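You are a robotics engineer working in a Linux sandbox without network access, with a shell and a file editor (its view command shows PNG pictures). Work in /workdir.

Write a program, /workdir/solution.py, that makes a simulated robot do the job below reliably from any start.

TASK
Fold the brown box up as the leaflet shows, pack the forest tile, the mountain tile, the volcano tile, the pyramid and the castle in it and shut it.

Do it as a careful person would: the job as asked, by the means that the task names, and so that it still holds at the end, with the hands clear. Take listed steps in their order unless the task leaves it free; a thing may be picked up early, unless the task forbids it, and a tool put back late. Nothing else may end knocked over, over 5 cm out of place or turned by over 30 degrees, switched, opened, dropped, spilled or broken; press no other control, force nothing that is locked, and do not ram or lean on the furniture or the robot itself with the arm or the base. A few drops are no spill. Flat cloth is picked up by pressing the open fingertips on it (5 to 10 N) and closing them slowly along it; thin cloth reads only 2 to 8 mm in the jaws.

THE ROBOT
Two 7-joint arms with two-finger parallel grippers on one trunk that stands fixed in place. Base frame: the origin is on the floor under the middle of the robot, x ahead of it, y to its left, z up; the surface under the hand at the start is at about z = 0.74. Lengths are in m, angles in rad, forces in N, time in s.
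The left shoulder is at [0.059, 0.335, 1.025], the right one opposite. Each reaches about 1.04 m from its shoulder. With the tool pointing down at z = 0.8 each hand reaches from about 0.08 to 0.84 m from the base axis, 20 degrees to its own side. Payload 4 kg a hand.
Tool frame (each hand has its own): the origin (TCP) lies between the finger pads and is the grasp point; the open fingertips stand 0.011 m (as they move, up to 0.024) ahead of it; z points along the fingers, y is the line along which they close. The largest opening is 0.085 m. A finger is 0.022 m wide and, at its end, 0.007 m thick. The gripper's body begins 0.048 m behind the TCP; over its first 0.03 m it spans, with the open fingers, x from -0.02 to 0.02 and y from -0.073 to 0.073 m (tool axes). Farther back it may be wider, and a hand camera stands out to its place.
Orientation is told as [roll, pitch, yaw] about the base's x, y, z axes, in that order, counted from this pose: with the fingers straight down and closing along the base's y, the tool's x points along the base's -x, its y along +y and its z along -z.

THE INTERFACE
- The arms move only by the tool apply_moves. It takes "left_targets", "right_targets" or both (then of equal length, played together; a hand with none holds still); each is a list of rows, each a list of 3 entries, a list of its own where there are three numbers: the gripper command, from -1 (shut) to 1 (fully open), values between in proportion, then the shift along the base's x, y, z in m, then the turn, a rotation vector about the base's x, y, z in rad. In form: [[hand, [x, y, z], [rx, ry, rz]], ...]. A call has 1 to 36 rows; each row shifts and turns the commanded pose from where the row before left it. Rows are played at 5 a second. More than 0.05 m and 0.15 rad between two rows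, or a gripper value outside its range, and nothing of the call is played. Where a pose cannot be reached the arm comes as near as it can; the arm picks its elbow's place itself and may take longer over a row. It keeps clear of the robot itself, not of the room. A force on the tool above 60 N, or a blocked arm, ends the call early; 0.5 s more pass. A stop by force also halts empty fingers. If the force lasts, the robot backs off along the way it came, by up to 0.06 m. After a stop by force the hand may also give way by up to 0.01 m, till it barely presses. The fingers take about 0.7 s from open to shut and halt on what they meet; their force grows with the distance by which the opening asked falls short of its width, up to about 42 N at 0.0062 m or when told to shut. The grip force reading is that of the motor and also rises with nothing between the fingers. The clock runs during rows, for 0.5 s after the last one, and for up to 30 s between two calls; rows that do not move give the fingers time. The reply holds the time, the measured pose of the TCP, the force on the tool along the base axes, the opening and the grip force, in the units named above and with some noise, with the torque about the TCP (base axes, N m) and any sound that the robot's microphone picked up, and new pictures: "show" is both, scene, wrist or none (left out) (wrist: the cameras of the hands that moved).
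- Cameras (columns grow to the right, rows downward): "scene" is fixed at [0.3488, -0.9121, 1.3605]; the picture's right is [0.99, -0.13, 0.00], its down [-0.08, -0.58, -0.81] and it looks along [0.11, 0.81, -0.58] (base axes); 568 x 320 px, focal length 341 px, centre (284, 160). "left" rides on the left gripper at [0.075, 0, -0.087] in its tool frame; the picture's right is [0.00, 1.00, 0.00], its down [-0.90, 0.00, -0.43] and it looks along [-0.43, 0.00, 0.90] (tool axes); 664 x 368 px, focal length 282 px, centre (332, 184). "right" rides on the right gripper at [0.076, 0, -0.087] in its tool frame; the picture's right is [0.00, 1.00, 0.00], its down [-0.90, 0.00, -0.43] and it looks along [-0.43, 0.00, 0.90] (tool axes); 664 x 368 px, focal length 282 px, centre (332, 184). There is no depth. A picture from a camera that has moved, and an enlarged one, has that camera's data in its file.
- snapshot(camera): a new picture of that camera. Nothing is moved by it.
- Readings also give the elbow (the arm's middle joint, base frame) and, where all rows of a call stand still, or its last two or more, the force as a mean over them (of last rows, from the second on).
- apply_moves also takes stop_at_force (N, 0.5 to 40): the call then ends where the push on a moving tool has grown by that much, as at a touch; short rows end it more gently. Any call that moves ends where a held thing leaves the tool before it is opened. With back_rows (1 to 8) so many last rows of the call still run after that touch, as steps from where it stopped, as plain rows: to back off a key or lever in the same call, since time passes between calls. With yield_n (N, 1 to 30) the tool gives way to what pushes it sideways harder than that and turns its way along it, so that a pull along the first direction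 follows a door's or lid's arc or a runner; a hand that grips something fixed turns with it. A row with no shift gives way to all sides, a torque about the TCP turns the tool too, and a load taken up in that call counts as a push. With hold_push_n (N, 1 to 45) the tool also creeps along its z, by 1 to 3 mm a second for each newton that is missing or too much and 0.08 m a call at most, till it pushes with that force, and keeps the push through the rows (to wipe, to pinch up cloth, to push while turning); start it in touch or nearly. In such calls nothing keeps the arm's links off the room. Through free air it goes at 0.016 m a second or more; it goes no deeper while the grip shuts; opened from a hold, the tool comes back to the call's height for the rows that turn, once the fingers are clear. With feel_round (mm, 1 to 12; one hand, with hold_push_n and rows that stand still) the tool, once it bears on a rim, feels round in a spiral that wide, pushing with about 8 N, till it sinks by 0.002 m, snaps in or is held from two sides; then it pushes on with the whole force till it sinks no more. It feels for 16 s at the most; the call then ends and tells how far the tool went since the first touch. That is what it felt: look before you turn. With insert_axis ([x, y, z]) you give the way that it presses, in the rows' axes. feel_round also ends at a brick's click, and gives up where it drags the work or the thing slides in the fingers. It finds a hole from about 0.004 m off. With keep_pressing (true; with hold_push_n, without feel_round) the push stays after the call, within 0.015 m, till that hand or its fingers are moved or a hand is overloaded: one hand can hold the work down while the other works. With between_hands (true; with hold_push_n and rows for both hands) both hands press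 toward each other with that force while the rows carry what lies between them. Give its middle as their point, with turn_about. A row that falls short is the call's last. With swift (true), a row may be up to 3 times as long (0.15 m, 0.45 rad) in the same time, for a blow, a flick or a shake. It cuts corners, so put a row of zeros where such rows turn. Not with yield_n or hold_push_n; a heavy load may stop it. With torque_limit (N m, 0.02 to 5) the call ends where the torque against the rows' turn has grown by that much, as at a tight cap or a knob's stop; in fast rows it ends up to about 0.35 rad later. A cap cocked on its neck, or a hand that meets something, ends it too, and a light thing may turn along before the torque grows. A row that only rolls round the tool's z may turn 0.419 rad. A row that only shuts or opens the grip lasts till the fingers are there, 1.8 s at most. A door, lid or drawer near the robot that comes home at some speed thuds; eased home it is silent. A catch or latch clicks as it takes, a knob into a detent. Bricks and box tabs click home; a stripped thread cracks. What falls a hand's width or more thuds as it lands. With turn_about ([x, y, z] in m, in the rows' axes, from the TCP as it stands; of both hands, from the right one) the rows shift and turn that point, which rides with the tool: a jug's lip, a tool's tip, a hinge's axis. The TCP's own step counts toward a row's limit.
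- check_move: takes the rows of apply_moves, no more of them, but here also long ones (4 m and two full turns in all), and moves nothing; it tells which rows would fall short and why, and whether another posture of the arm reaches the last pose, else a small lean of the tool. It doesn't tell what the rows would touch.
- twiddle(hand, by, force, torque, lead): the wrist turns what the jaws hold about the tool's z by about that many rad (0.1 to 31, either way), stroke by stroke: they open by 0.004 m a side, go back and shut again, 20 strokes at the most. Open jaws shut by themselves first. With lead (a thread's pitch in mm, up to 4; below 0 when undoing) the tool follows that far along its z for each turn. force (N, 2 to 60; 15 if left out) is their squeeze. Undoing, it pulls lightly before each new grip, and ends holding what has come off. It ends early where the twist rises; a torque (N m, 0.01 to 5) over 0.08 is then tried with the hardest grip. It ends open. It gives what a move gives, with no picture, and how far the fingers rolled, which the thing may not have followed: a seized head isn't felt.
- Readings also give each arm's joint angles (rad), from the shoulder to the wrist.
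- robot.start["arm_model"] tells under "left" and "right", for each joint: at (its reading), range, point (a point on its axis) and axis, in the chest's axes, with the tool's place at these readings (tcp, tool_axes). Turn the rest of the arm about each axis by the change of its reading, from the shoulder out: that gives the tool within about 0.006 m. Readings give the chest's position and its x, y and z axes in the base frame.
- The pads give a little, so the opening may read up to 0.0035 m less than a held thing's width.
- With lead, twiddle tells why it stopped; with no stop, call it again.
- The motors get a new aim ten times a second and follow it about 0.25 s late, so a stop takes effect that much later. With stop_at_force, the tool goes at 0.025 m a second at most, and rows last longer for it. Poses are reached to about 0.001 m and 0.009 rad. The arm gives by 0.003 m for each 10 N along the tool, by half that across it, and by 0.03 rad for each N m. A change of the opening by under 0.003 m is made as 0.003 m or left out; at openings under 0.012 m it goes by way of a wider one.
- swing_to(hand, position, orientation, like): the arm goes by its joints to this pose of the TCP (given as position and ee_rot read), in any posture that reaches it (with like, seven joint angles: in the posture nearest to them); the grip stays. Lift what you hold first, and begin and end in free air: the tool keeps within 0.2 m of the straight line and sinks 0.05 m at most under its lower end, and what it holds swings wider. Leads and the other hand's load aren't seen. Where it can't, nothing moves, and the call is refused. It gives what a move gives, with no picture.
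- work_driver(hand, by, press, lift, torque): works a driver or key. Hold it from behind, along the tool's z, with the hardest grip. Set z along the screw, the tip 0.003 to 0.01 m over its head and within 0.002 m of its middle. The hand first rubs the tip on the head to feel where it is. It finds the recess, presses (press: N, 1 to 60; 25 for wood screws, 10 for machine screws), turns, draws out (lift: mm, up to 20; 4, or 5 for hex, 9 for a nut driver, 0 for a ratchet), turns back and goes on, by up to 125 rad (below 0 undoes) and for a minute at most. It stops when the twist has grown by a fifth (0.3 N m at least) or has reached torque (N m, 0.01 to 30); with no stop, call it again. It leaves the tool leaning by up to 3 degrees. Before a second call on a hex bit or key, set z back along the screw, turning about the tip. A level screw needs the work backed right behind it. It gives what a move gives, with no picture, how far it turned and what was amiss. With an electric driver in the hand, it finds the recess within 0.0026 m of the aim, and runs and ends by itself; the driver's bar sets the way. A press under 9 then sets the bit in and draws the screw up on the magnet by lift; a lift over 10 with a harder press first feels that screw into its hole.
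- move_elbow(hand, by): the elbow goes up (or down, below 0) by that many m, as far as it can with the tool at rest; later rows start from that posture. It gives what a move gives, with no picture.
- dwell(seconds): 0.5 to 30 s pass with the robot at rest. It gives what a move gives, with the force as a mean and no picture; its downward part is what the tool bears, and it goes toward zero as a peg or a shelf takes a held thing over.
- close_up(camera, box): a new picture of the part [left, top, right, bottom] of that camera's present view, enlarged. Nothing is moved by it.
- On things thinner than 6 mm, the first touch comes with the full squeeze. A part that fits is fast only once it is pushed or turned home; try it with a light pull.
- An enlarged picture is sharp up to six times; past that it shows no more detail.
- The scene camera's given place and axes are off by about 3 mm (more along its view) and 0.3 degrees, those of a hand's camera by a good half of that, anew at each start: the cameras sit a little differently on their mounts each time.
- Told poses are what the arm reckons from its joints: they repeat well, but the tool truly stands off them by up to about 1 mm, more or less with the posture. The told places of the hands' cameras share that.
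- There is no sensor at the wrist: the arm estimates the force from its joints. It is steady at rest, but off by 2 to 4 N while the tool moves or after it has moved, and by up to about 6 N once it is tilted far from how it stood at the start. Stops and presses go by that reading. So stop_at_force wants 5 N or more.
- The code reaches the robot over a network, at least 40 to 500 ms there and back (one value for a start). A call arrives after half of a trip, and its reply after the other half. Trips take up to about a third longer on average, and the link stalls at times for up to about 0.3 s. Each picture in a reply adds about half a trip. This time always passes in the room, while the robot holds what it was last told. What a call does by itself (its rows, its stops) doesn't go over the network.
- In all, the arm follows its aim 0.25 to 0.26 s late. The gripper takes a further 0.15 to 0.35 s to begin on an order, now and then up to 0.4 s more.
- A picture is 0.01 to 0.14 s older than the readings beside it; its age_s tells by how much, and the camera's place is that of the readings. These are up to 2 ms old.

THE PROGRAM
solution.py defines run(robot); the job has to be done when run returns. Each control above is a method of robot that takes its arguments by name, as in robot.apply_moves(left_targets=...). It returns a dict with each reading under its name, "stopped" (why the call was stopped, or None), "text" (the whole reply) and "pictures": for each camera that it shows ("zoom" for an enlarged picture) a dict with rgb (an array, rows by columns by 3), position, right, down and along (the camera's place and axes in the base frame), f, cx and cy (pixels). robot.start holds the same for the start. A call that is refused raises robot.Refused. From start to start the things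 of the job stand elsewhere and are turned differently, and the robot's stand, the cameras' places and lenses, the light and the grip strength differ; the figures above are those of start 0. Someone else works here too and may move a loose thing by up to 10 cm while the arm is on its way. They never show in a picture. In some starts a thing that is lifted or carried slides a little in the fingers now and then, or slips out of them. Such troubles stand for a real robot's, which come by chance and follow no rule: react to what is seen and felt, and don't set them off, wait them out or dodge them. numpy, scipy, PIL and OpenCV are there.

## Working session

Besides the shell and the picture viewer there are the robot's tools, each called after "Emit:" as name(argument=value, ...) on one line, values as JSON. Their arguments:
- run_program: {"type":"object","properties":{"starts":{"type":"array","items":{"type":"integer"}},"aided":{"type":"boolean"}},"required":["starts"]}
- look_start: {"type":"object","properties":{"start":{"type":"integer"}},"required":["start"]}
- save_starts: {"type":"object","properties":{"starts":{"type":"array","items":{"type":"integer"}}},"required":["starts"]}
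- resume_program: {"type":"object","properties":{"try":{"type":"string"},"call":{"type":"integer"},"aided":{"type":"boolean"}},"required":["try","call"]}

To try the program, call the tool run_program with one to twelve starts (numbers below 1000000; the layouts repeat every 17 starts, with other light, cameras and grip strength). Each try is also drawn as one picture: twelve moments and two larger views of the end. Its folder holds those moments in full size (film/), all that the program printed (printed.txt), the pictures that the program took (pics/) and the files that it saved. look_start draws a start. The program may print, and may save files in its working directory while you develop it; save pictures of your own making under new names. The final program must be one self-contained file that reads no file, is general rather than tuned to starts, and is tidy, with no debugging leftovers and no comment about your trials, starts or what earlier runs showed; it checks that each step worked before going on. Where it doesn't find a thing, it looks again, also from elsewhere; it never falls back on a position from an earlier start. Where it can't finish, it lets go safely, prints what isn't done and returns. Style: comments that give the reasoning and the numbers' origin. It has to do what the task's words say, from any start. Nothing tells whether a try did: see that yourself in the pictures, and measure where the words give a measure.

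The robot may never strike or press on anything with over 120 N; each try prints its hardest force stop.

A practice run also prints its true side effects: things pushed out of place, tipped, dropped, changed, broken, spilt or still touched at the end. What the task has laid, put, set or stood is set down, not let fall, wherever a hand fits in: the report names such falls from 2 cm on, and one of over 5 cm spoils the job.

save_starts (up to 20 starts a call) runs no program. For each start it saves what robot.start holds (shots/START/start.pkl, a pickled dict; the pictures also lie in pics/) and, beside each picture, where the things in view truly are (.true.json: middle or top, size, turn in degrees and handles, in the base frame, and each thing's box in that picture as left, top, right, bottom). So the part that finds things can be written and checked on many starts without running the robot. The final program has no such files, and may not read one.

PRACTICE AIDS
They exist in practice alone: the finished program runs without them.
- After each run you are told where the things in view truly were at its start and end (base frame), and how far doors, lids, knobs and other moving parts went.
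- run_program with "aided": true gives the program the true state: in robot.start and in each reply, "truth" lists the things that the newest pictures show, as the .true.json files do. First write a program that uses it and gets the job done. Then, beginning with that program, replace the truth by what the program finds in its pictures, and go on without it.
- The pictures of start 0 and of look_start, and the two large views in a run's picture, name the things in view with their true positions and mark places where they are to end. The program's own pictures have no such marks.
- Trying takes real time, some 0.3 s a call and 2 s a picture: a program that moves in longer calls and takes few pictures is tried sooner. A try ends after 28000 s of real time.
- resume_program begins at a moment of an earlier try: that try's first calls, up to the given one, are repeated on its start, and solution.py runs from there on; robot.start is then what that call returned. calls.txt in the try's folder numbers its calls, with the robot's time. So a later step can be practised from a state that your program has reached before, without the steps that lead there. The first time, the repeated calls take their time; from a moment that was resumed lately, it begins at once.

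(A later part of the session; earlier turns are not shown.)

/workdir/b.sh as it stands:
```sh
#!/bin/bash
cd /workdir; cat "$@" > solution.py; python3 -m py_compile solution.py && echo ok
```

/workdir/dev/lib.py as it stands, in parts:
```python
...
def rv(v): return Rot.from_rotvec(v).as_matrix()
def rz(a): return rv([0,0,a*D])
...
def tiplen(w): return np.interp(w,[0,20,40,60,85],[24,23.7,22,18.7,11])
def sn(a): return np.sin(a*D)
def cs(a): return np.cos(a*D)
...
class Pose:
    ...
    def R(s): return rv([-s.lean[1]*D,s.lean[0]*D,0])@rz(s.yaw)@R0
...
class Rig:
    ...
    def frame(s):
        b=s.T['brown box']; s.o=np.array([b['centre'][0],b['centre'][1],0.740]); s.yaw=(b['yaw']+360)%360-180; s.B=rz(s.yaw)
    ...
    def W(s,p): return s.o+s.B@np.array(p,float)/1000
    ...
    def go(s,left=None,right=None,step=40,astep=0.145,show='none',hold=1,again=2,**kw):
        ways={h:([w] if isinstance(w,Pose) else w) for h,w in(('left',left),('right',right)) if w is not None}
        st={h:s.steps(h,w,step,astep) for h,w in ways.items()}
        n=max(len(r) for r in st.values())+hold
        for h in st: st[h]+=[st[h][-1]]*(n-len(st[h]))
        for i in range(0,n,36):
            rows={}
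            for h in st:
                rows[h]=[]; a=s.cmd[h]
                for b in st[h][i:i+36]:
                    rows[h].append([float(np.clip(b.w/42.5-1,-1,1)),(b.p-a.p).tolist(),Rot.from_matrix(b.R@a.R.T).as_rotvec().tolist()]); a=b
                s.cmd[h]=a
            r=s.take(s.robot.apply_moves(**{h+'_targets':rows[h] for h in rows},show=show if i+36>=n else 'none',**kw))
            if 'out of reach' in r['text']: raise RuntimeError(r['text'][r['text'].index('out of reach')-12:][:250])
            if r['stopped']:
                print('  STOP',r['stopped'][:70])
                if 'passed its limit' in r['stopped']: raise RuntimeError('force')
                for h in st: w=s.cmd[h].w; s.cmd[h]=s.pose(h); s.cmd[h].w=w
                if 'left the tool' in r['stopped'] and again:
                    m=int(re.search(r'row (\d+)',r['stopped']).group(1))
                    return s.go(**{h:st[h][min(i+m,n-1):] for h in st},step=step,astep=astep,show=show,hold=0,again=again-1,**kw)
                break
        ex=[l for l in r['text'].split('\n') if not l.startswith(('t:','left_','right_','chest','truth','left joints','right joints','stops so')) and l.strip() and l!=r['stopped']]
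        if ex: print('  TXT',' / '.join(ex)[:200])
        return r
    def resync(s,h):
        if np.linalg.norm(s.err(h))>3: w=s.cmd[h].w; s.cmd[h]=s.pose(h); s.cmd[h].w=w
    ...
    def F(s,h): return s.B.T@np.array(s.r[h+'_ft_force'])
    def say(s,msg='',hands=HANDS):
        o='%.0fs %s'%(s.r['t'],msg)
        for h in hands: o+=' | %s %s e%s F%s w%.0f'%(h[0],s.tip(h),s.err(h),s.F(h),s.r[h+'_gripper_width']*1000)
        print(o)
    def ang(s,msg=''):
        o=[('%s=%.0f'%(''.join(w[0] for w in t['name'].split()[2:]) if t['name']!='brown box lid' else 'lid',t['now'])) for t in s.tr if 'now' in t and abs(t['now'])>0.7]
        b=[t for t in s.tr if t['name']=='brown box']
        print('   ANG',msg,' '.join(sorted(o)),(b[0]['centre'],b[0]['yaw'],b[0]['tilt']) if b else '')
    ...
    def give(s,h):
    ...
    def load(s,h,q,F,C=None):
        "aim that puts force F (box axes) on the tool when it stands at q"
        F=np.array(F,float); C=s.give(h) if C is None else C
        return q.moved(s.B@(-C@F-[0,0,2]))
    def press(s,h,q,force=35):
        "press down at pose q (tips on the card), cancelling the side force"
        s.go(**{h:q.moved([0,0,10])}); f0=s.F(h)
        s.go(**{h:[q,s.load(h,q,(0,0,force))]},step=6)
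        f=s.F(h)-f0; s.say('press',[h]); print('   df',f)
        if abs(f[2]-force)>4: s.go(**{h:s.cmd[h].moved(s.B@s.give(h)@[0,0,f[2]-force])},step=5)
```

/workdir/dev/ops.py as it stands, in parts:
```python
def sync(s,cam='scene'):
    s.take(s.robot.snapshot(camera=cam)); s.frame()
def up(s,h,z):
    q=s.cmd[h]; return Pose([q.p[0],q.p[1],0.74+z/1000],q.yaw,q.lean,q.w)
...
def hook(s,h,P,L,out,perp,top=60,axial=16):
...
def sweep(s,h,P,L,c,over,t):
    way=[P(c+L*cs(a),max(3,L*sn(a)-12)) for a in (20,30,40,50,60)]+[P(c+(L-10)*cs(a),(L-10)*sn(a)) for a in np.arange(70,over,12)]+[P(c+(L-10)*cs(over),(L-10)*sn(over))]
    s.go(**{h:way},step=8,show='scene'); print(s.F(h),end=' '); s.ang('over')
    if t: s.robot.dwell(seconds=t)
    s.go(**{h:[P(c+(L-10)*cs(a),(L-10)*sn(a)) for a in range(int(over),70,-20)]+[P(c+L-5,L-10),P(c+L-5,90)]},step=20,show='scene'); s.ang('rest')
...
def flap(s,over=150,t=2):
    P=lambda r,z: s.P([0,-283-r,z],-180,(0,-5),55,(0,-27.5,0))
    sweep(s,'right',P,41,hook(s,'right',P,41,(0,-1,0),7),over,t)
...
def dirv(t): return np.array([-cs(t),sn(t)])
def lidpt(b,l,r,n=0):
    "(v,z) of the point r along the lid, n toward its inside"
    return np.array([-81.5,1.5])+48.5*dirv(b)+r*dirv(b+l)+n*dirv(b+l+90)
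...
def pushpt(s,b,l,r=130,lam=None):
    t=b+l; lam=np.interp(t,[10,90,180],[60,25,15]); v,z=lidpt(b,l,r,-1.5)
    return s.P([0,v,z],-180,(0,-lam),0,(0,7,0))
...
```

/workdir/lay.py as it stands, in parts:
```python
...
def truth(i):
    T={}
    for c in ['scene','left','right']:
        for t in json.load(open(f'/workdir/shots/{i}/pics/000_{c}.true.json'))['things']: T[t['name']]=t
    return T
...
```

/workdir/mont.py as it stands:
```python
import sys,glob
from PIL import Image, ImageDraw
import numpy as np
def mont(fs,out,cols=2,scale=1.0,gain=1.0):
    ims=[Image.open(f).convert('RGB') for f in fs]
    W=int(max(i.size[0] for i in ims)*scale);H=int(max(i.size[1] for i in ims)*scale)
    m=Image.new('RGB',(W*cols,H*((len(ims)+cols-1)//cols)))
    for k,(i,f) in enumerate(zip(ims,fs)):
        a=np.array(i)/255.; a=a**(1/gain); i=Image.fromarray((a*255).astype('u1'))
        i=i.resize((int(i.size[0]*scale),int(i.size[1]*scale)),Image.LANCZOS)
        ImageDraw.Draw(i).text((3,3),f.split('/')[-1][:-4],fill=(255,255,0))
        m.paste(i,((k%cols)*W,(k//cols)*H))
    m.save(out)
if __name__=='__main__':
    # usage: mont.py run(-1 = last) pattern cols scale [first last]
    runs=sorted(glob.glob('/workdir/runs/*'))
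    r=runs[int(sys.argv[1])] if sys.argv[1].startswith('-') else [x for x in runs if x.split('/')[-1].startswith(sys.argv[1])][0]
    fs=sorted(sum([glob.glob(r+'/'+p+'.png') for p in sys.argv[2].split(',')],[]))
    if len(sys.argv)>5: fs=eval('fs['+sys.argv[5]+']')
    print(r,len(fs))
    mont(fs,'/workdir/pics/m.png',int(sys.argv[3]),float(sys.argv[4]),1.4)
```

View /workdir/pics/m.png

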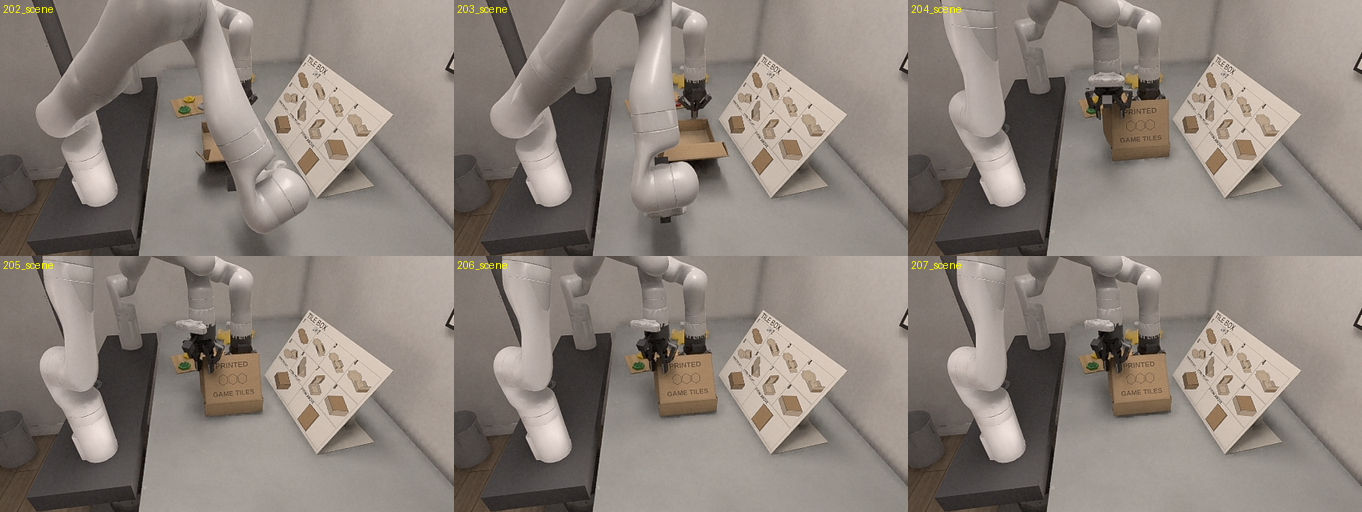

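```bash
cd /workdir && cat runs/040_start0/printed.txt | tail -30; tail -22 runs/040_start0/solution.py; python3 mont.py 040 'pics/*scene' 3 0.8 -9:
```

```text
   ANG  bw=90 fw=90 iw=95 lf=80 lid=55 llw=89 ls=89 rbe=90 rlw=88 rs=89 wt=84 ([0.462, -0.152, 0.743], -179.0, 1)
free [ 4.9 -1.2  1.2] [-2.3 -1.6  1.3] [90.5, 52.3, 89.4, 87.9, 79.8] [0.462, -0.141, 0.741]
69 [ 4.9 -1.   1. ] [-1.3 -0.8  0.7] [90.5, 66.0, 89.4, 87.9, 79.8] [0.461, -0.128, 0.741]
tuck [4.8 0.6 2.2] [-0.7 -1.7  1.1] [90.4, 66.1, 89.4, 87.9, 109.2] [0.461, -0.129, 0.741]
78 [6.9 1.4 2.2] [-0.2 -4.2  7.2] [90.5, 74.8, 89.4, 87.9, 163.7] [0.461, -0.117, 0.741]
away [ 6. -1.  2.] [-1.  -0.1  1.2] [90.3, 76.8, 89.4, 87.9, 96.8] [0.46, -0.116, 0.741]
84 [ 5.8 -1.1  2. ] [-0.5  0.2  1.7] [90.5, 83.9, 89.4, 87.9, 94.8] [0.46, -0.115, 0.741]
89 [ 6.  -1.   2.1] [-1.8  0.7  2.9] [90.4, 89.7, 89.4, 87.9, 91.0] [0.46, -0.115, 0.741]
92 [ 6.  -1.   2.1] [-1.4  0.1  6.5] ['?', 92.0, 89.4, 87.9, 90.9] [0.461, -0.116, 0.741]
95 [ 6.  -1.1  2.1] [-4.9 -1.7 19.6] ['?', 92.0, 89.4, 87.9, 90.8] [0.461, -0.116, 0.741]
rel [ 5.8 -1.1  2.3] [-1.5 -0.9 -1.3] ['?', 53.3, 89.4, 87.9, 91.1] [0.461, -0.116, 0.741]
   ANG  fw=89 iw=95 lf=91 lfe=90 lid=53 llw=89 ls=90 rlw=88 wt=84 ([0.461, -0.116, 0.741], -179.0, 0)
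   ANG  fw=89 iw=95 lf=91 lfe=90 lid=53 llw=89 ls=90 rlw=88 wt=84 ([0.461, -0.116, 0.741], -179.0, 0)
        return s.P([0,v,z],-180,(0,min(t+f-90,45)),w)
    s.go(right=[up(s,'right',100),G(0,40,70),G(0,40)],hold=0)
    s.go(right=G(0,0),hold=3); s.say('flap',['right'])
    s.go(right=[G(t,0) for t in np.linspace(0,top,12)[1:]],step=20,show='scene'); print(s.F('right'),[s.a(n) for n in LW])
    s.go(right=G(top,50),hold=3,show='scene'); print('rest',[s.a(n) for n in LW])
def pushpt(s,b,l,r=130,lam=None):
    t=b+l; lam=np.interp(t,[10,90,180],[60,25,15]); v,z=lidpt(b,l,r,-1.5)
    return s.P([0,v,z],-180,(0,-lam),0,(0,7,0))
def run(robot):
    s=Rig(robot); sync(s); s.ang()
    pr=lambda m: print(m,s.F('left'),s.F('right'),[s.a(n) for n in LW],s.T['brown box']['centre'])
    s.go(left=s.cmd['left'].moved([0,4,14]),step=15); s.resync('left')
    H=lambda v,z: s.P([0,v,z],270,(0,60),0,(0,-11,0))
    s.go(left=[s.P([0,100,60],270,(0,30),0,(0,11,0)),H(105,85)],show='both'); pr('free'); s.frame()
    s.go(right=pushpt(s,90,69),step=8,show='both'); pr(69); s.frame()
    s.go(left=H(62,82),step=5,show='both'); pr('tuck')
    s.go(right=pushpt(s,90,78),step=8,show='both'); pr(78)
    s.go(left=H(110,85),step=10,show='both'); pr('away')
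    for l in (84,89,92,95):
        s.go(right=pushpt(s,90,l),step=4,show='both'); pr(l)
    s.go(right=pushpt(s,90,85).moved([0,0,100]),step=10,show='both'); pr('rel')
    s.take(robot.dwell(seconds=10)); s.look(); s.look(cam='left')
/workdir/runs/040_start0 9
```

View /workdir/pics/m.png

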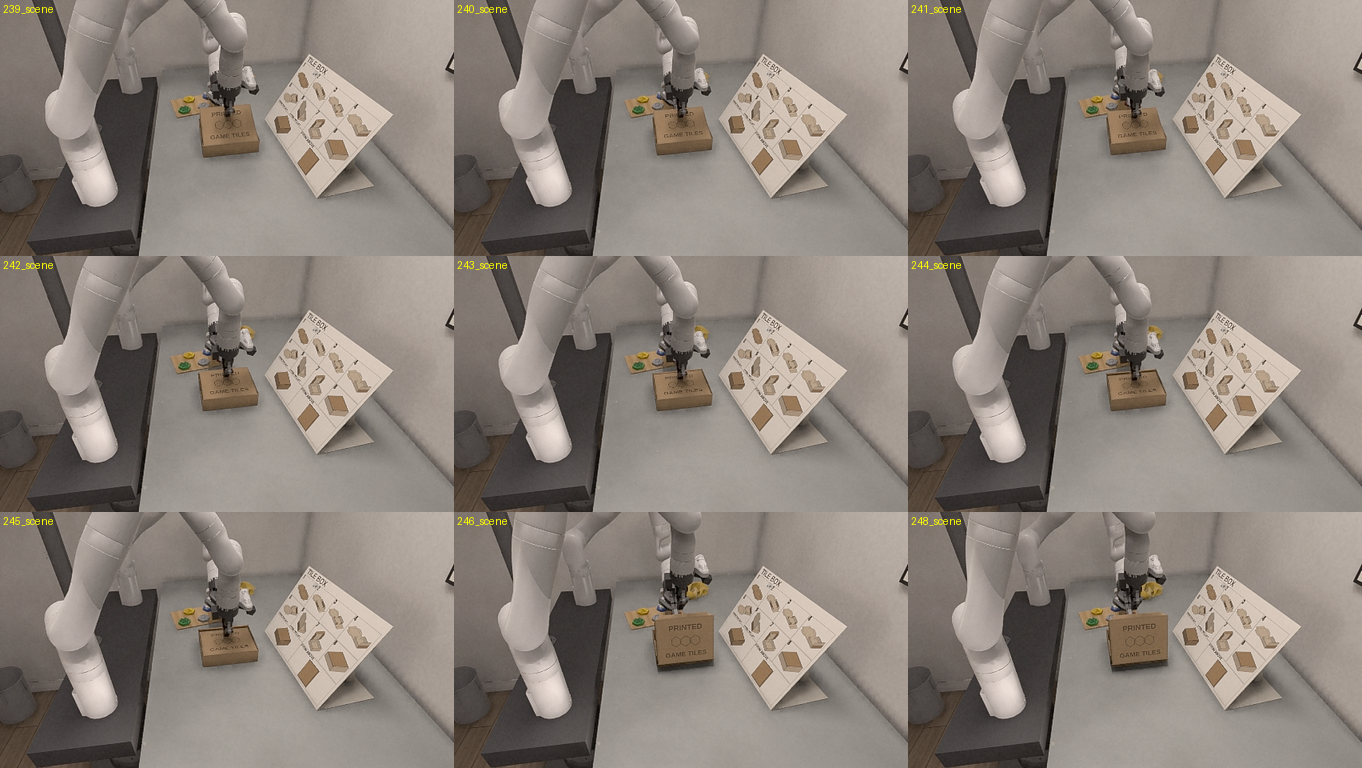

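```bash
cd /workdir
cat lay.py | head -20; python3 - <<'E'
import json,glob
for i in (0,3,11):
    T={}
    for f in glob.glob(f'shots/{i}/**/*.true.json',recursive=True):
        d=json.load(open(f))
        for t in (d if isinstance(d,list) else d.get('things',d)):
            T[t['name']]=t
    for n,t in T.items():
        if n.startswith('brown box ') and n!='brown box lid': continue
        print(i,{k:v for k,v in t.items() if k not in('box',)})
E
ls shots/0 shots/0/pics
```

```text
import numpy as np, json, cv2, pickle
from PIL import Image
from ortho import proj
def truth(i):
    T={}
    for c in ['scene','left','right']:
        for t in json.load(open(f'/workdir/shots/{i}/pics/000_{c}.true.json'))['things']: T[t['name']]=t
    return T
if __name__=='__main__':
  tiles=[]
  for i in range(17):
    T=truth(i); b=T['brown box']; a=np.radians(b['yaw']+180); B=np.array([[np.cos(a),-np.sin(a)],[np.sin(a),np.cos(a)]])
    st=pickle.load(open(f'shots/{i}/start.pkl','rb'))
    s=2.5
    V,U=np.meshgrid(np.arange(500,-450,-s),np.arange(350,-350,-s))
    xy=np.stack([U,V],-1)@B.T/1000+b['centre'][:2]; P=np.dstack([xy,np.full(U.shape,0.741)])
    out=np.zeros(U.shape+(3,),'u1')
    for cam in('scene','left','right'):
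        c=st['pictures'][cam]; u,v=proj(c,P); h,w=c['rgb'].shape[:2]
        im=cv2.remap(c['rgb'],(u-.5).astype('f4'),(v-.5).astype('f4'),cv2.INTER_LINEAR)
0 {'name': 'brown box', 'centre': [0.485, -0.185, 0.741], 'size': [0.193, 0.163, 0.003], 'yaw': -180.0, 'tilt': 0, 'foot_top_z': [0.74, 0.743]}
0 {'name': 'forest tile', 'centre': [0.307, 0.087, 0.756], 'size': [0.054, 0.047, 0.02], 'yaw': -167.0, 'tilt': 0, 'foot_top_z': [0.746, 0.766]}
0 {'name': 'mountain tile', 'centre': [0.39, 0.106, 0.756], 'size': [0.054, 0.047, 0.02], 'yaw': -167.0, 'tilt': 0, 'foot_top_z': [0.746, 0.766]}
0 {'name': 'volcano tile', 'centre': [0.473, 0.124, 0.756], 'size': [0.054, 0.047, 0.021], 'yaw': -167.0, 'tilt': 0, 'foot_top_z': [0.746, 0.767]}
0 {'name': 'pyramid', 'centre': [0.329, 0.174, 0.756], 'size': [0.054, 0.047, 0.021], 'yaw': -167.0, 'tilt': 0, 'foot_top_z': [0.746, 0.767]}
0 {'name': 'castle', 'centre': [0.417, 0.193, 0.756], 'size': [0.054, 0.047, 0.021], 'yaw': -167.0, 'tilt': 0, 'foot_top_z': [0.746, 0.767]}
0 {'name': 'flannel', 'centre': [0.576, 0.35, 0.756], 'corners': [[0.498, 0.281, 0.741], [0.585, 0.267, 0.758], [0.692, 0.4, 0.741], [0.49, 0.436, 0.744]], 'top_z': 0.789, 'own_corners': [[0.692, 0.4, 0.741], [0.628, 0.317, 0.741], [0.498, 0.281, 0.741], [0.502, 0.431, 0.741]], 'lies_open': 0.33}
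0 {'name': 'tile board', 'centre': [0.382, 0.145, 0.743], 'size': [0.15, 0.25, 0.006], 'yaw': -77.0, 'tilt': 0, 'foot_top_z': [0.74, 0.746]}
3 {'name': 'brown box', 'centre': [0.468, -0.114, 0.741], 'size': [0.193, 0.163, 0.003], 'yaw': 145.0, 'tilt': 0, 'foot_top_z': [0.74, 0.743]}
3 {'name': 'forest tile', 'centre': [0.541, 0.226, 0.756], 'size': [0.054, 0.047, 0.02], 'yaw': 10.0, 'tilt': 0, 'foot_top_z': [0.746, 0.766]}
3 {'name': 'mountain tile', 'centre': [0.457, 0.212, 0.756], 'size': [0.054, 0.047, 0.02], 'yaw': 10.0, 'tilt': 0, 'foot_top_z': [0.746, 0.766]}
3 {'name': 'volcano tile', 'centre': [0.373, 0.197, 0.756], 'size': [0.054, 0.047, 0.021], 'yaw': 10.0, 'tilt': 0, 'foot_top_z': [0.746, 0.767]}
3 {'name': 'pyramid', 'centre': [0.515, 0.141, 0.756], 'size': [0.054, 0.047, 0.021], 'yaw': 10.0, 'tilt': 0, 'foot_top_z': [0.746, 0.767]}
3 {'name': 'castle', 'centre': [0.426, 0.125, 0.756], 'size': [0.054, 0.047, 0.021], 'yaw': 10.0, 'tilt': 0, 'foot_top_z': [0.746, 0.767]}
3 {'name': 'flannel', 'centre': [0.626, 0.4, 0.756], 'corners': [[0.548, 0.331, 0.741], [0.635, 0.317, 0.758], [0.742, 0.45, 0.741], [0.54, 0.486, 0.744]], 'top_z': 0.789, 'own_corners': [[0.742, 0.45, 0.741], [0.678, 0.367, 0.741], [0.548, 0.331, 0.741], [0.552, 0.481, 0.741]], 'lies_open': 0.33}
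11 {'name': 'brown box', 'centre': [0.515, -0.268, 0.741], 'size': [0.193, 0.163, 0.003], 'yaw': -144.0, 'tilt': 0, 'foot_top_z': [0.74, 0.743]}
11 {'name': 'forest tile', 'centre': [0.482, 0.046, 0.756], 'size': [0.054, 0.047, 0.02], 'yaw': -171.0, 'tilt': 0, 'foot_top_z': [0.746, 0.766]}
11 {'name': 'mountain tile', 'centre': [0.566, 0.059, 0.756], 'size': [0.054, 0.047, 0.02], 'yaw': -171.0, 'tilt': 0, 'foot_top_z': [0.746, 0.766]}
11 {'name': 'volcano tile', 'centre': [0.65, 0.072, 0.756], 'size': [0.054, 0.047, 0.021], 'yaw': -171.0, 'tilt': 0, 'foot_top_z': [0.746, 0.767]}
11 {'name': 'pyramid', 'centre': [0.509, 0.131, 0.756], 'size': [0.054, 0.047, 0.021], 'yaw': -171.0, 'tilt': 0, 'foot_top_z': [0.746, 0.767]}
11 {'name': 'castle', 'centre': [0.598, 0.145, 0.756], 'size': [0.054, 0.047, 0.021], 'yaw': -171.0, 'tilt': 0, 'foot_top_z': [0.746, 0.767]}
11 {'name': 'tile board', 'centre': [0.56, 0.099, 0.743], 'size': [0.15, 0.25, 0.006], 'yaw': -81.0, 'tilt': 0, 'foot_top_z': [0.74, 0.746]}
11 {'name': 'flannel', 'centre': [0.676, 0.301, 0.756], 'corners': [[0.598, 0.232, 0.741], [0.685, 0.217, 0.758], [0.792, 0.35, 0.741], [0.59, 0.386, 0.744]], 'top_z': 0.789, 'own_corners': [[0.792, 0.35, 0.741], [0.728, 0.267, 0.741], [0.598, 0.232, 0.741], [0.602, 0.381, 0.741]], 'lies_open': 0.33}
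shots/0:
pics
start.pkl

shots/0/pics:
000_left.json
000_left.png
000_left.true.json
000_right.json
000_right.png
000_right.true.json
000_scene.json
000_scene.png
000_scene.true.json
```

```bash
cd /workdir && python3 - <<'E'
import json,numpy as np,pickle
from lay import truth
for i in range(17):
    T=truth(i); b=T['brown box']; tb=T.get('tile board',{})
    print(i,b['centre'],b['size'],b['yaw'],'| board',tb.get('centre'),tb.get('yaw'),'|',T['forest tile']['size'],T['forest tile']['yaw'],[n for n in T if not n.startswith('brown box') and n not in('forest tile','mountain tile','volcano tile','pyramid','castle','tile board','flannel')])
print([t for n,t in truth(0).items() if n=='brown box lid flap'])
from PIL import Image
im=Image.open('shots/0/pics/000_left.png'); im2=Image.open('shots/3/pics/000_left.png')
o=Image.new('RGB',(1328,368)); o.paste(im,(0,0)); o.paste(im2,(664,0)); o.save('pics/m.png')
E
```

```text
0 [0.485, -0.185, 0.741] [0.193, 0.163, 0.003] -180.0 | board [0.382, 0.145, 0.743] -77.0 | [0.054, 0.047, 0.02] -167.0 []
1 [0.548, -0.193, 0.741] [0.193, 0.163, 0.003] 168.0 | board [0.605, 0.141, 0.743] -111.0 | [0.054, 0.047, 0.02] 159.0 []
2 [0.391, -0.251, 0.741] [0.193, 0.163, 0.003] -180.0 | board [0.498, 0.08, 0.743] 88.0 | [0.054, 0.047, 0.02] -2.0 []
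3 [0.468, -0.114, 0.741] [0.193, 0.163, 0.003] 145.0 | board None None | [0.054, 0.047, 0.02] 10.0 []
4 [0.57, -0.208, 0.741] [0.193, 0.163, 0.003] -157.0 | board [0.56, 0.144, 0.743] -88.0 | [0.054, 0.047, 0.02] -178.0 []
5 [0.58, -0.142, 0.741] [0.193, 0.163, 0.003] -172.0 | board [0.63, 0.129, 0.743] -91.0 | [0.054, 0.047, 0.02] 179.0 []
6 [0.465, -0.226, 0.741] [0.193, 0.163, 0.003] -177.0 | board [0.598, 0.079, 0.743] -96.0 | [0.054, 0.047, 0.02] 174.0 []
7 [0.572, -0.273, 0.741] [0.193, 0.163, 0.003] -171.0 | board None None | [0.054, 0.047, 0.02] 0.0 []
8 [0.462, -0.129, 0.741] [0.193, 0.163, 0.003] 174.0 | board [0.514, 0.2, 0.743] 93.0 | [0.054, 0.047, 0.02] 3.0 []
9 [0.584, -0.223, 0.741] [0.193, 0.163, 0.003] -161.0 | board None None | [0.054, 0.047, 0.02] -171.0 []
10 [0.502, -0.045, 0.741] [0.193, 0.163, 0.003] 179.0 | board None None | [0.054, 0.047, 0.02] 113.0 []
11 [0.515, -0.268, 0.741] [0.193, 0.163, 0.003] -144.0 | board [0.56, 0.099, 0.743] -81.0 | [0.054, 0.047, 0.02] -171.0 []
12 [0.441, -0.235, 0.741] [0.193, 0.163, 0.003] 155.0 | board [0.396, 0.14, 0.743] -99.0 | [0.054, 0.047, 0.02] 171.0 []
13 [0.548, -0.238, 0.741] [0.193, 0.163, 0.003] 178.0 | board [0.603, 0.08, 0.743] -107.0 | [0.054, 0.047, 0.02] 163.0 []
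14 [0.466, -0.084, 0.741] [0.193, 0.163, 0.003] -141.0 | board None None | [0.054, 0.047, 0.02] -7.0 []
15 [0.441, -0.05, 0.741] [0.193, 0.163, 0.003] -151.0 | board None None | [0.054, 0.047, 0.02] -87.0 []
16 [0.392, -0.079, 0.741] [0.193, 0.163, 0.003] 164.0 | board None None | [0.054, 0.047, 0.02] 73.0 []
[]
```

View /workdir/pics/m.png

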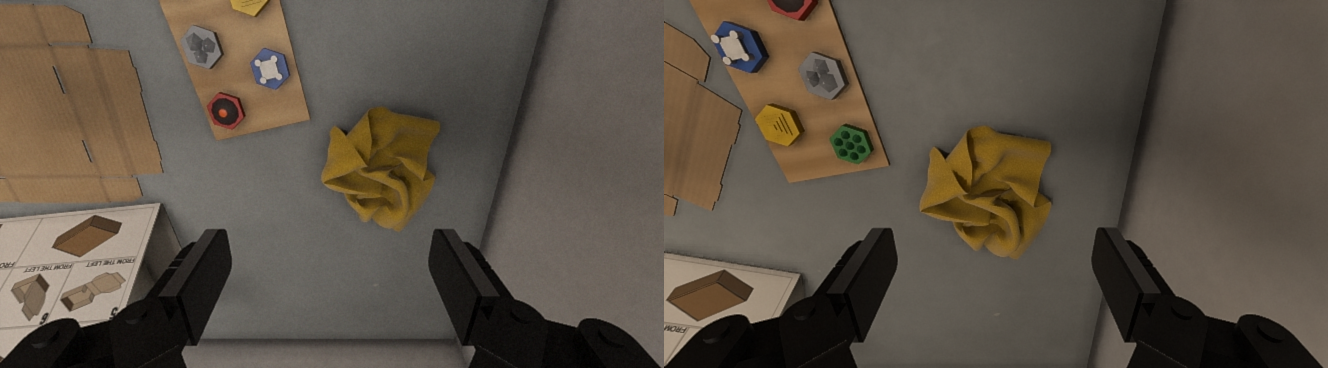

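```bash
cd /workdir && cat >> dev/ops.py <<'E'
def lid_hook(s,top=40,axial=9):
    P=lambda v,z: s.P([0,v,z],-180,(0,-3),55,(0,-27.5,0))
    s.go(right=[up(s,'right',110),P(-297,100),P(-297,12)],hold=0)
    C=s.give('right'); f0=s.F('right')
    def arc(a):
        d=np.r_[0,dirv(a)]; n=np.r_[0,dirv(a+90)]
        return s.load('right',P(-130-154.5*cs(a),1+154.5*sn(a)),d*axial-n*2*min(1,a/15),C)
    s.go(right=[P(-292,2),arc(0)],step=4); print('  lid edge',s.F('right')-f0)
    s.go(right=[arc(a) for a in np.linspace(0,top,11)],step=8,show='scene'); print('  lid up',s.F('right')-f0,end=''); s.ang()
    s.go(right=[P(-130-175*cs(top),154.5*sn(top)),P(-315,110)],step=10,show='scene'); s.ang('rest')
def back_up(s,l=18,t=4):
    s.go(right=[s.P([0,-330,130],-180,(0,-20),0),s.P([0,-320,40],-180,(0,-60),0),s.P([0,-300,18],-180,(0,-60),0),s.P([0,-255,18],-180,(0,-60),0)])
    s.go(right=[pushpt(s,b,l) for b in (5,20,40,55,70,90)],step=15,show='scene'); print(s.F('right'),end=''); s.ang('back')
    s.robot.dwell(seconds=t)
    s.go(right=[pushpt(s,b,l) for b in (70,50,30,15)],step=25,show='scene'); s.ang('rest')
SLOTS=[(37,-46),(-37,-46),(0,-4),(37,38),(-37,38)]
TILES=['forest tile','mountain tile','volcano tile','pyramid','castle']
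def tile(s,name,slot,lean=12):
    t=s.T[name]; c=np.array(t['centre'][:2]); yaw=90+(t['yaw']-90+30)%60-30
    def G(z,w,c=c,yaw=yaw):
        q=Pose([0,0,0],yaw,rz(yaw)[:2,0]*lean,w); q.p=np.r_[c,0.74+z/1000]-q.R[:,2]*tiplen(47)/1000; return q
    s.go(left=[G(100,64),G(30,64)],hold=0); s.go(left=G(10.5,64),step=10); s.go(left=G(10.5,0),hold=4,show='wrist'); s.say(name,['left'])
    B=lambda z,w: G(z,w,s.W([*slot,0])[:2],90+s.yaw)
    s.go(left=[G(75,0),B(75,0),B(20,0)],hold=0); s.go(left=B(7.5,0),step=5,show='wrist'); s.say('down',['left'])
    s.go(left=B(7.5,52),hold=3); s.go(left=B(100,52),step=25)
def lidframe(b,l): return np.r_[0,dirv(b+l)],np.r_[0,dirv(b+l+90)]
def fork(s,b,l,al,psi=35,phi=20,lam=0,w=52,r=92,a=None):
    "far corner: inner finger's corner on the lid at r, outer finger's corner on the wing standing at al"
    er,en=lidframe(b,l); L=rv([lam*D*-1,phi*D,0]); y=L@[cs(psi),sn(psi),0]; x=L@[-sn(psi),cs(psi),0]
    d=w*y@en-1.5
    if a is None: a=w*y[0]-1.5/sn(al)-d*cs(al)/sn(al)
    A=np.r_[92-a,lidpt(b,l,r,-1.5)]
    return s.P(A,-270+psi,(phi,lam),w,rz(psi)@[-w/2,11,0])
def prod(s,b,l,al,r=108,d=27):
    return s.P(np.r_[-(92+1.5/sn(al)+d*cs(al)),lidpt(b,l,r,d*sn(al))],0,(-18,22),0,(11,7,0))
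E
cat > dev/e9.py <<'E'
def run(robot):
    s=Rig(robot); sync(s)
    s.go(left=s.P([0,78.8,110],0,(0,0),85),step=25); s.resync('left'); s.go(right=up(s,'right',150)); s.resync('right')
    s.go(right=s.P([40,-300,150],-270,(0,-5),60)); sync(s)
    H=lambda z: s.P([0,-170,z],180,(0,38),0,(0,4,0))
    s.go(left=[s.P([0,0,130],180,(0,20),0),H(110)],show='both'); s.frame(); s.press('left',H(3),42); sync(s)
    for k in (1,-1):
        P=lambda r,z: s.P([k*(92+r),-196,z],-270,(5*k,0),60,(30*k,0,0))
        sweep(s,'right',P,40,hook(s,'right',P,40,(k,0,0),5.5,axial=14),104,2); s.frame()
    flap(s,172,0)
    s.go(right=s.P([0,-320,120],-180,(0,-5),55))
    s.go(left=[H(15),H(110)],step=20); sync(s)
    H=lambda z: s.P([0,15,z],90,(0,25),0,(0,9,0))
    s.go(left=H(100),show='both'); s.frame(); s.press('left',H(3),30)
    lid_hook(s); back_up(s)
    s.go(right=s.P([40,-300,150],-180,(0,-30),0))
    s.go(left=[H(15),H(130)],step=20,show='both'); s.frame(); s.ang()
E
./b.sh dev/lib.py dev/ops.py dev/e9.py
```

```text
ok
```

Emit:
resume_program(try="035_start0", call=102, aided=true)

```text
start 0: the program ran to its end; ended at 391 s after 49 calls; force stops 0; side effects: none; picture: runs/047_start0/film.png
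truly, at the start (base frame, m): brown box middle [0.485, -0.185, 0.741], turned -180.0 degrees; forest tile middle [0.307, 0.087, 0.756], turned -167.0 degrees; brown box inside top [0.485, -0.186, 0.743], turned -180.0 degrees; mountain tile middle [0.39, 0.106, 0.756], turned -167.0 degrees; volcano tile middle [0.473, 0.124, 0.756], turned -167.0 degrees; pyramid middle [0.329, 0.174, 0.756], turned -167.0 degrees; castle middle [0.417, 0.193, 0.756], turned -167.0 degrees; brown box front wall middle [0.485, -0.078, 0.741], turned to -0.0 degrees (shut 90.0, open 0.0); brown box wall top middle [0.485, -0.051, 0.741], turned to -0.0 degrees (shut 90.0, open 0.0); flannel middle [0.576, 0.35, 0.756], its own corners [[0.692, 0.4, 0.741], [0.628, 0.317, 0.741], [0.498, 0.281, 0.741], [0.502, 0.431, 0.741]], 33% lying open; brown box right front ear middle [0.364, -0.078, 0.741], turned to -0.0 degrees (shut 90.0, open 0.0); brown box inner wall middle [0.485, -0.023, 0.741], turned to -0.0 degrees (shut 90.0, open 0.0); brown box right side middle [0.364, -0.185, 0.741], turned to 0.0 degrees (shut 90.0, open 0.0); tile board middle [0.382, 0.145, 0.743], turned -77.0 degrees; brown box left front ear middle [0.606, -0.077, 0.741], turned to -0.0 degrees (shut 90.0, open 0.0); brown box left side middle [0.606, -0.184, 0.741], turned to 0.0 degrees (shut 90.0, open 0.0)
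truly, at the end (base frame, m): brown box middle [0.464, -0.165, 0.741], turned 180.0 degrees; forest tile middle [0.307, 0.087, 0.756], turned -167.0 degrees; brown box inside top [0.464, -0.167, 0.743], turned 180.0 degrees; mountain tile middle [0.39, 0.106, 0.756], turned -167.0 degrees; volcano tile middle [0.473, 0.124, 0.756], turned -167.0 degrees; pyramid middle [0.329, 0.174, 0.756], turned -167.0 degrees; castle middle [0.417, 0.193, 0.756], turned -167.0 degrees; brown box lid flap middle [0.464, -0.365, 0.901], turned to 91.1 degrees (shut 90.0, open 0.0); brown box wall top middle [0.464, -0.087, 0.791], turned to 84.0 degrees (shut 90.0, open 0.0); brown box inner wall middle [0.464, -0.091, 0.767], turned to 95.1 degrees (shut 90.0, open 0.0); brown box left front ear middle [0.532, -0.087, 0.767], turned to 89.6 degrees (shut 90.0, open 0.0); brown box right side middle [0.367, -0.165, 0.766], turned to 88.9 degrees (shut 90.0, open 0.0); brown box left side middle [0.561, -0.165, 0.766], turned to 88.9 degrees (shut 90.0, open 0.0); brown box lid middle [0.464, -0.335, 0.828], turned to 21.3 degrees (shut 90.0, open 0.0); brown box right back ear middle [0.394, -0.245, 0.766], turned to 86.0 degrees (shut 90.0, open 0.0); brown box left back ear middle [0.533, -0.245, 0.766], turned to 86.1 degrees (shut 90.0, open 0.0)
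truly, parts that move: brown box front wall turns from 90 (shut) to 0 (open) degrees: -0 at the start, -0 to 89.4 on the way, 89.4 at the end; brown box wall top turns from 90 (shut) to 0 (open) degrees: -0 at the start, -0 to 84.2 on the way, 84 at the end; brown box right front ear turns from 90 (shut) to 0 (open) degrees: -0 at the start, -0 to 89.6 on the way, 89.6 at the end; brown box inner wall turns from 90 (shut) to 0 (open) degrees: -0 at the start, -0 to 95.1 on the way, 95.1 at the end; brown box right side turns from 90 (shut) to 0 (open) degrees: 0 at the start, 0 to 88.9 on the way, 88.9 at the end; brown box left front ear turns from 90 (shut) to 0 (open) degrees: -0 at the start, -0 to 89.6 on the way, 89.6 at the end; brown box left side turns from 90 (shut) to 0 (open) degrees: 0 at the start, 0 to 88.9 on the way, 88.9 at the end; brown box right back ear turns from 90 (shut) to 0 (open) degrees: 85.8 at the start, 85.7 to 86.1 on the way, 86 at the end
  STOP stopped in row 10 (left hand): the arm was blocked (hand on something 
278s press | l [   1.5 -172.     6. ] e[0. 0. 0.] F[2.7 0.  3.7] w0
   df [-1.4 -0.6  2.7]
  edge -2.3 z -1.0 [12.9 -1.4  3.9]
  edge -2.6 z -1.2 [14.7 -1.2  5. ]
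  bias [ 0.9  0.  -1. ]
  hooked [ 8.7 -3.2  7.8]   ANG  lbe=86 llw=59 ls=89 rbe=86 rs=89 ([0.464, -0.167, 0.742], 180.0, 0)
   ANG up lbe=86 llw=27 ls=89 rbe=86 rs=89 ([0.464, -0.167, 0.742], 180.0, 0)
[ 4.  -0.1 -1.3]    ANG over lbe=86 llw=104 ls=89 rbe=86 rs=89 ([0.464, -0.167, 0.742], 180.0, 0)
   ANG rest lbe=86 llw=58 ls=89 rbe=86 rs=89 ([0.464, -0.167, 0.742], 180.0, 0)
  edge 0.3 z -0.4 [-9.   0.1 10.4]
  edge -1.0 z -0.7 [-13.2   0.    5.1]
  bias [ 3.  -0.7  2.2]
  hooked [-12.3  -2.1   6.2]   ANG  fw=89 iw=95 lbe=86 llw=58 ls=89 rbe=86 rlw=49 rs=89 wt=84 ([0.465, -0.167, 0.742], 180.0, 0)
   ANG up iw=95 lbe=86 llw=58 ls=89 rbe=86 rlw=21 rs=89 ([0.465, -0.167, 0.742], 180.0, 0)
[-5.1  0.7  0.6]    ANG over iw=95 lbe=86 llw=58 ls=89 rbe=86 rlw=99 rs=89 wt=84 ([0.465, -0.167, 0.742], 180.0, 0)
   ANG rest iw=95 lbe=86 llw=58 ls=89 rbe=86 rlw=55 rs=89 wt=84 ([0.465, -0.167, 0.742], 180.0, 0)
  edge -1.5 z -0.2 [ -2.  -13.4   7.4]
  edge -1.8 z -0.3 [ -2.7 -15.8   7. ]
  bias [0.1 0.5 0.7]
  hooked [ -1.6 -12.6  10.5]   ANG  lbe=86 lf=59 llw=58 ls=89 rbe=86 rlw=55 rs=89 ([0.465, -0.167, 0.742], 180.0, 0)
   ANG up lbe=86 lf=27 llw=58 ls=89 rbe=86 rlw=55 rs=89 ([0.465, -0.167, 0.742], 180.0, 0)
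[-3.3 -2.6  4.8]    ANG over lbe=86 lf=172 llw=58 ls=89 rbe=86 rlw=55 rs=89 ([0.465, -0.167, 0.742], 180.0, 0)
   ANG rest lbe=86 lf=91 llw=58 ls=89 rbe=86 rlw=55 rs=89 ([0.465, -0.167, 0.742], 180.0, 0)
357s press | l [-0.1  6.7  7.3] e[ 5.  -5.  22.2] F[ 1.8  0.4 32.7] w0
   df [-0.6  1.9 31.9]
  lid edge [-0.6 -9.4  3.6]
  lid up [ 0.4 -8.4  5.1]   ANG  fw=89 iw=95 lf=91 lid=40 ls=89 rbe=86 rfe=90 rs=89 wt=84 ([0.464, -0.166, 0.741], 180.0, 0)
   ANG rest fw=89 iw=95 lbe=86 lf=91 ls=89 rbe=86 rfe=90 rs=89 wt=84 ([0.464, -0.166, 0.741], 180.0, 0)
[-1.  -2.5 -1.6]   ANG back bw=69 fw=89 iw=95 lf=91 lid=45 ls=89 rfe=90 rs=89 wt=84 ([0.464, -0.166, 0.741], 180.0, 0)
   ANG rest fw=89 iw=95 lbe=86 lf=91 lid=21 ls=89 rbe=86 rfe=90 rs=89 wt=84 ([0.464, -0.166, 0.741], 180.0, 0)
   ANG  fw=89 iw=95 lf=91 lid=21 ls=89 rbe=86 rfe=90 rs=89 wt=84 ([0.464, -0.165, 0.741], 180.0, 0)
```

```bash
cd /workdir; grep -n "blocked" runs/047_start0/calls.txt | cut -c1-400; ls runs/047_start0/pics/*png | wc -l; python3 mont.py 047 'pics/*' 4 0.6 -22:
```

```text
28
/workdir/runs/047_start0 22
```

View /workdir/pics/m.png

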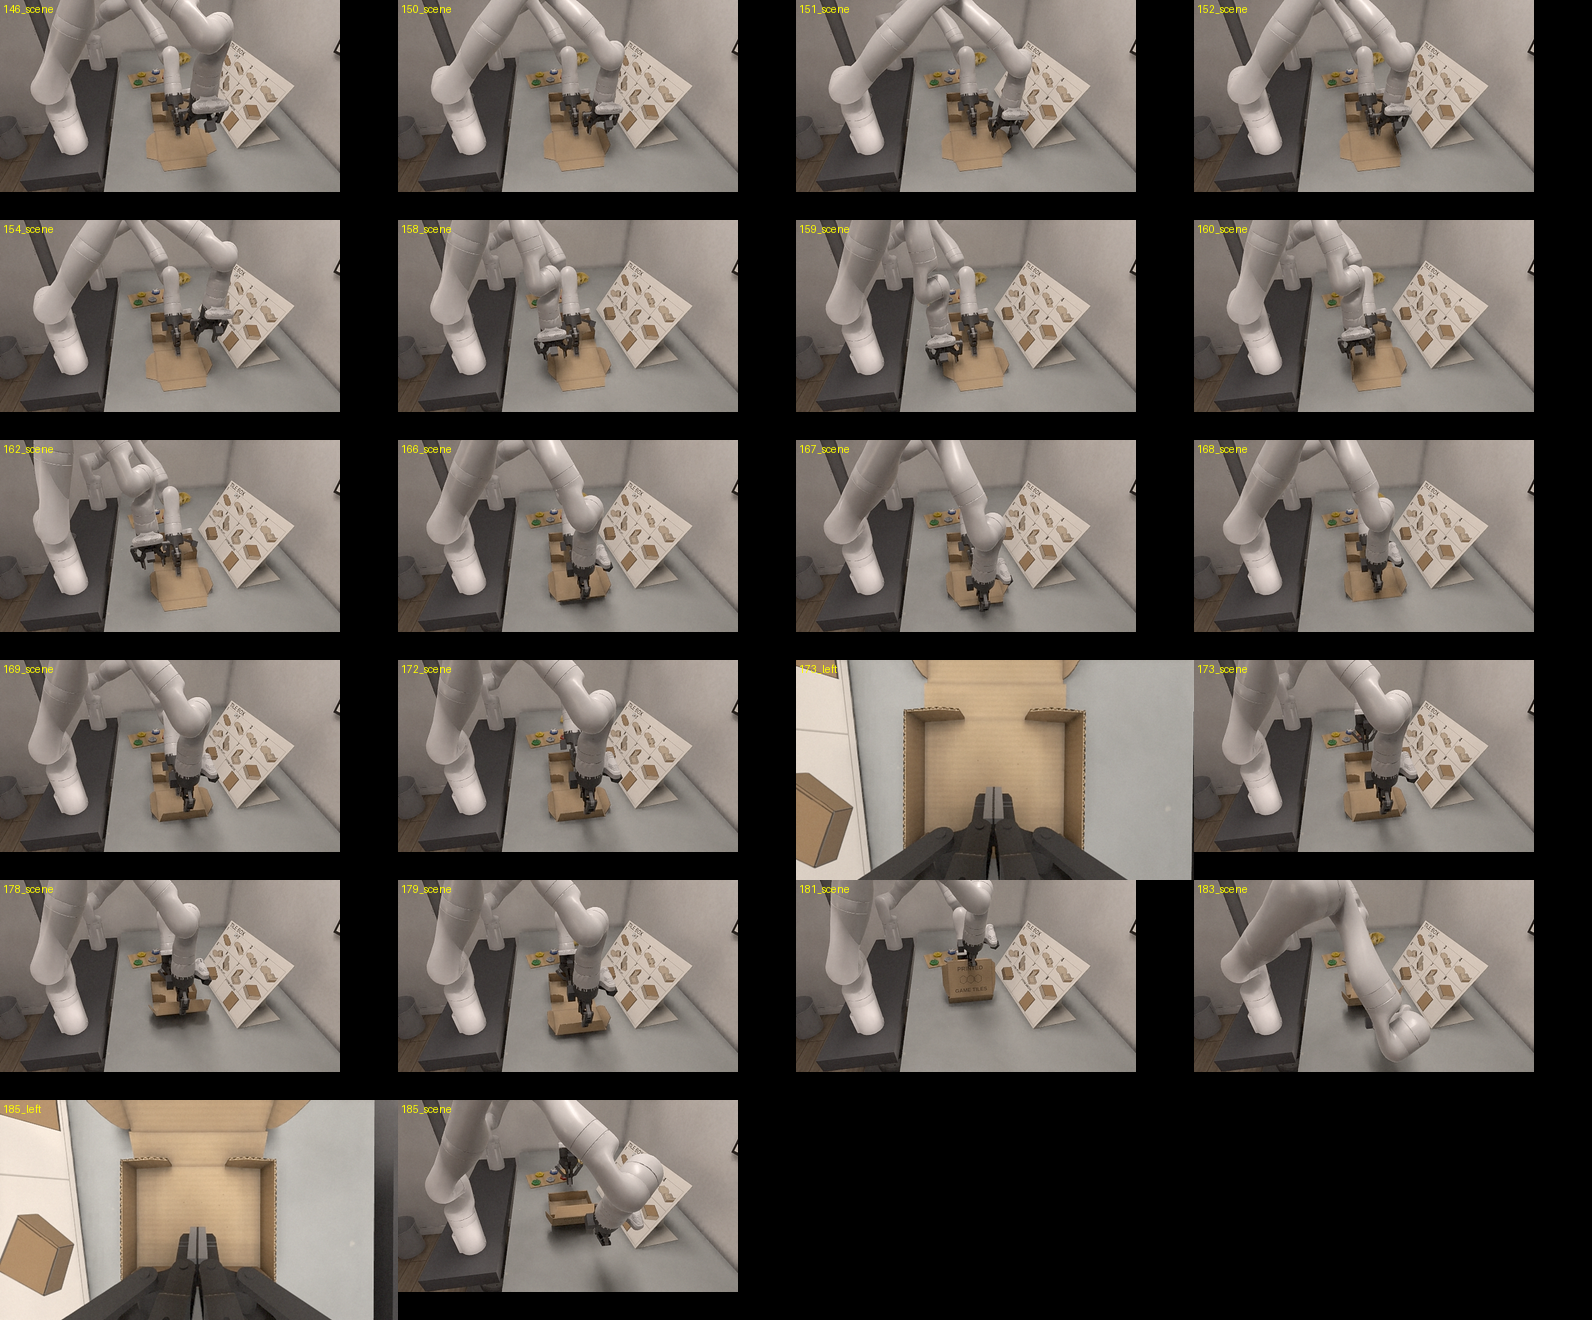

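```bash
cd /workdir && tail -3 runs/047_start0/calls.txt | cut -c1-200; python3 - <<'E'
import re
s=open('dev/ops.py').read()
i=s.index('def back_up'); j=s.index('SLOTS=')
s=s[:i]+'''def back_up(s,l=20,t=10):
    s.go(right=[s.P([0,-330,130],-180,(0,-20),0),s.P([0,-320,40],-180,(0,-60),0),s.P([0,-300,22],-180,(0,-60),0),s.P([0,-255,22],-180,(0,-60),0)])
    way=[pushpt(s,b,l,r,lam) for b,r,lam in ((5,120,60),(20,90,60),(35,60,58),(50,35,52),(65,20,45),(80,15,38),(93,15,32))]
    s.go(right=way,step=12,show='scene'); print(s.F('right'),end=''); s.ang('back')
    s.robot.dwell(seconds=t)
    s.go(right=[pushpt(s,b,l,r,lam) for b,r,lam in ((80,15,38),(65,20,45),(50,35,52),(35,70,55),(20,150,50))],step=25,show='scene'); s.ang('rest')
'''+s[j:]
s=s.replace("print('  STOP',r['stopped'][:70])","print('  STOP',r['stopped'][:200])")
open('dev/ops.py','w').write(s)
s=open('dev/lib.py').read().replace("r['stopped'][:70]","r['stopped'][:200]"); open('dev/lib.py','w').write(s)
E
cat > dev/e9.py <<'E'
def run(robot):
    s=Rig(robot); sync(s)
    H=lambda z: s.P([0,0,z],90,(0,20),0,(0,9,0))
    s.go(left=H(100)); s.press('left',H(3),30)
    back_up(s)
    s.go(right=s.P([40,-330,150],-180,(0,-30),0))
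    s.go(left=[H(15),H(130)],step=20); sync(s)
    for n,sl in zip(TILES,SLOTS): tile(s,n,sl)
    s.go(left=s.P([0,20,120],90,(0,15),85),show='both'); s.ang()
    for n in TILES: print(n,s.B.T@(np.array(s.T[n]['centre'])-s.o)*1000,s.T[n]['yaw'],s.T[n]['tilt'])
E
./b.sh dev/lib.py dev/ops.py dev/e9.py
```

```text
149 386.6 s apply_moves
150 388.2 s apply_moves
151 390.7 s apply_moves
ok
```

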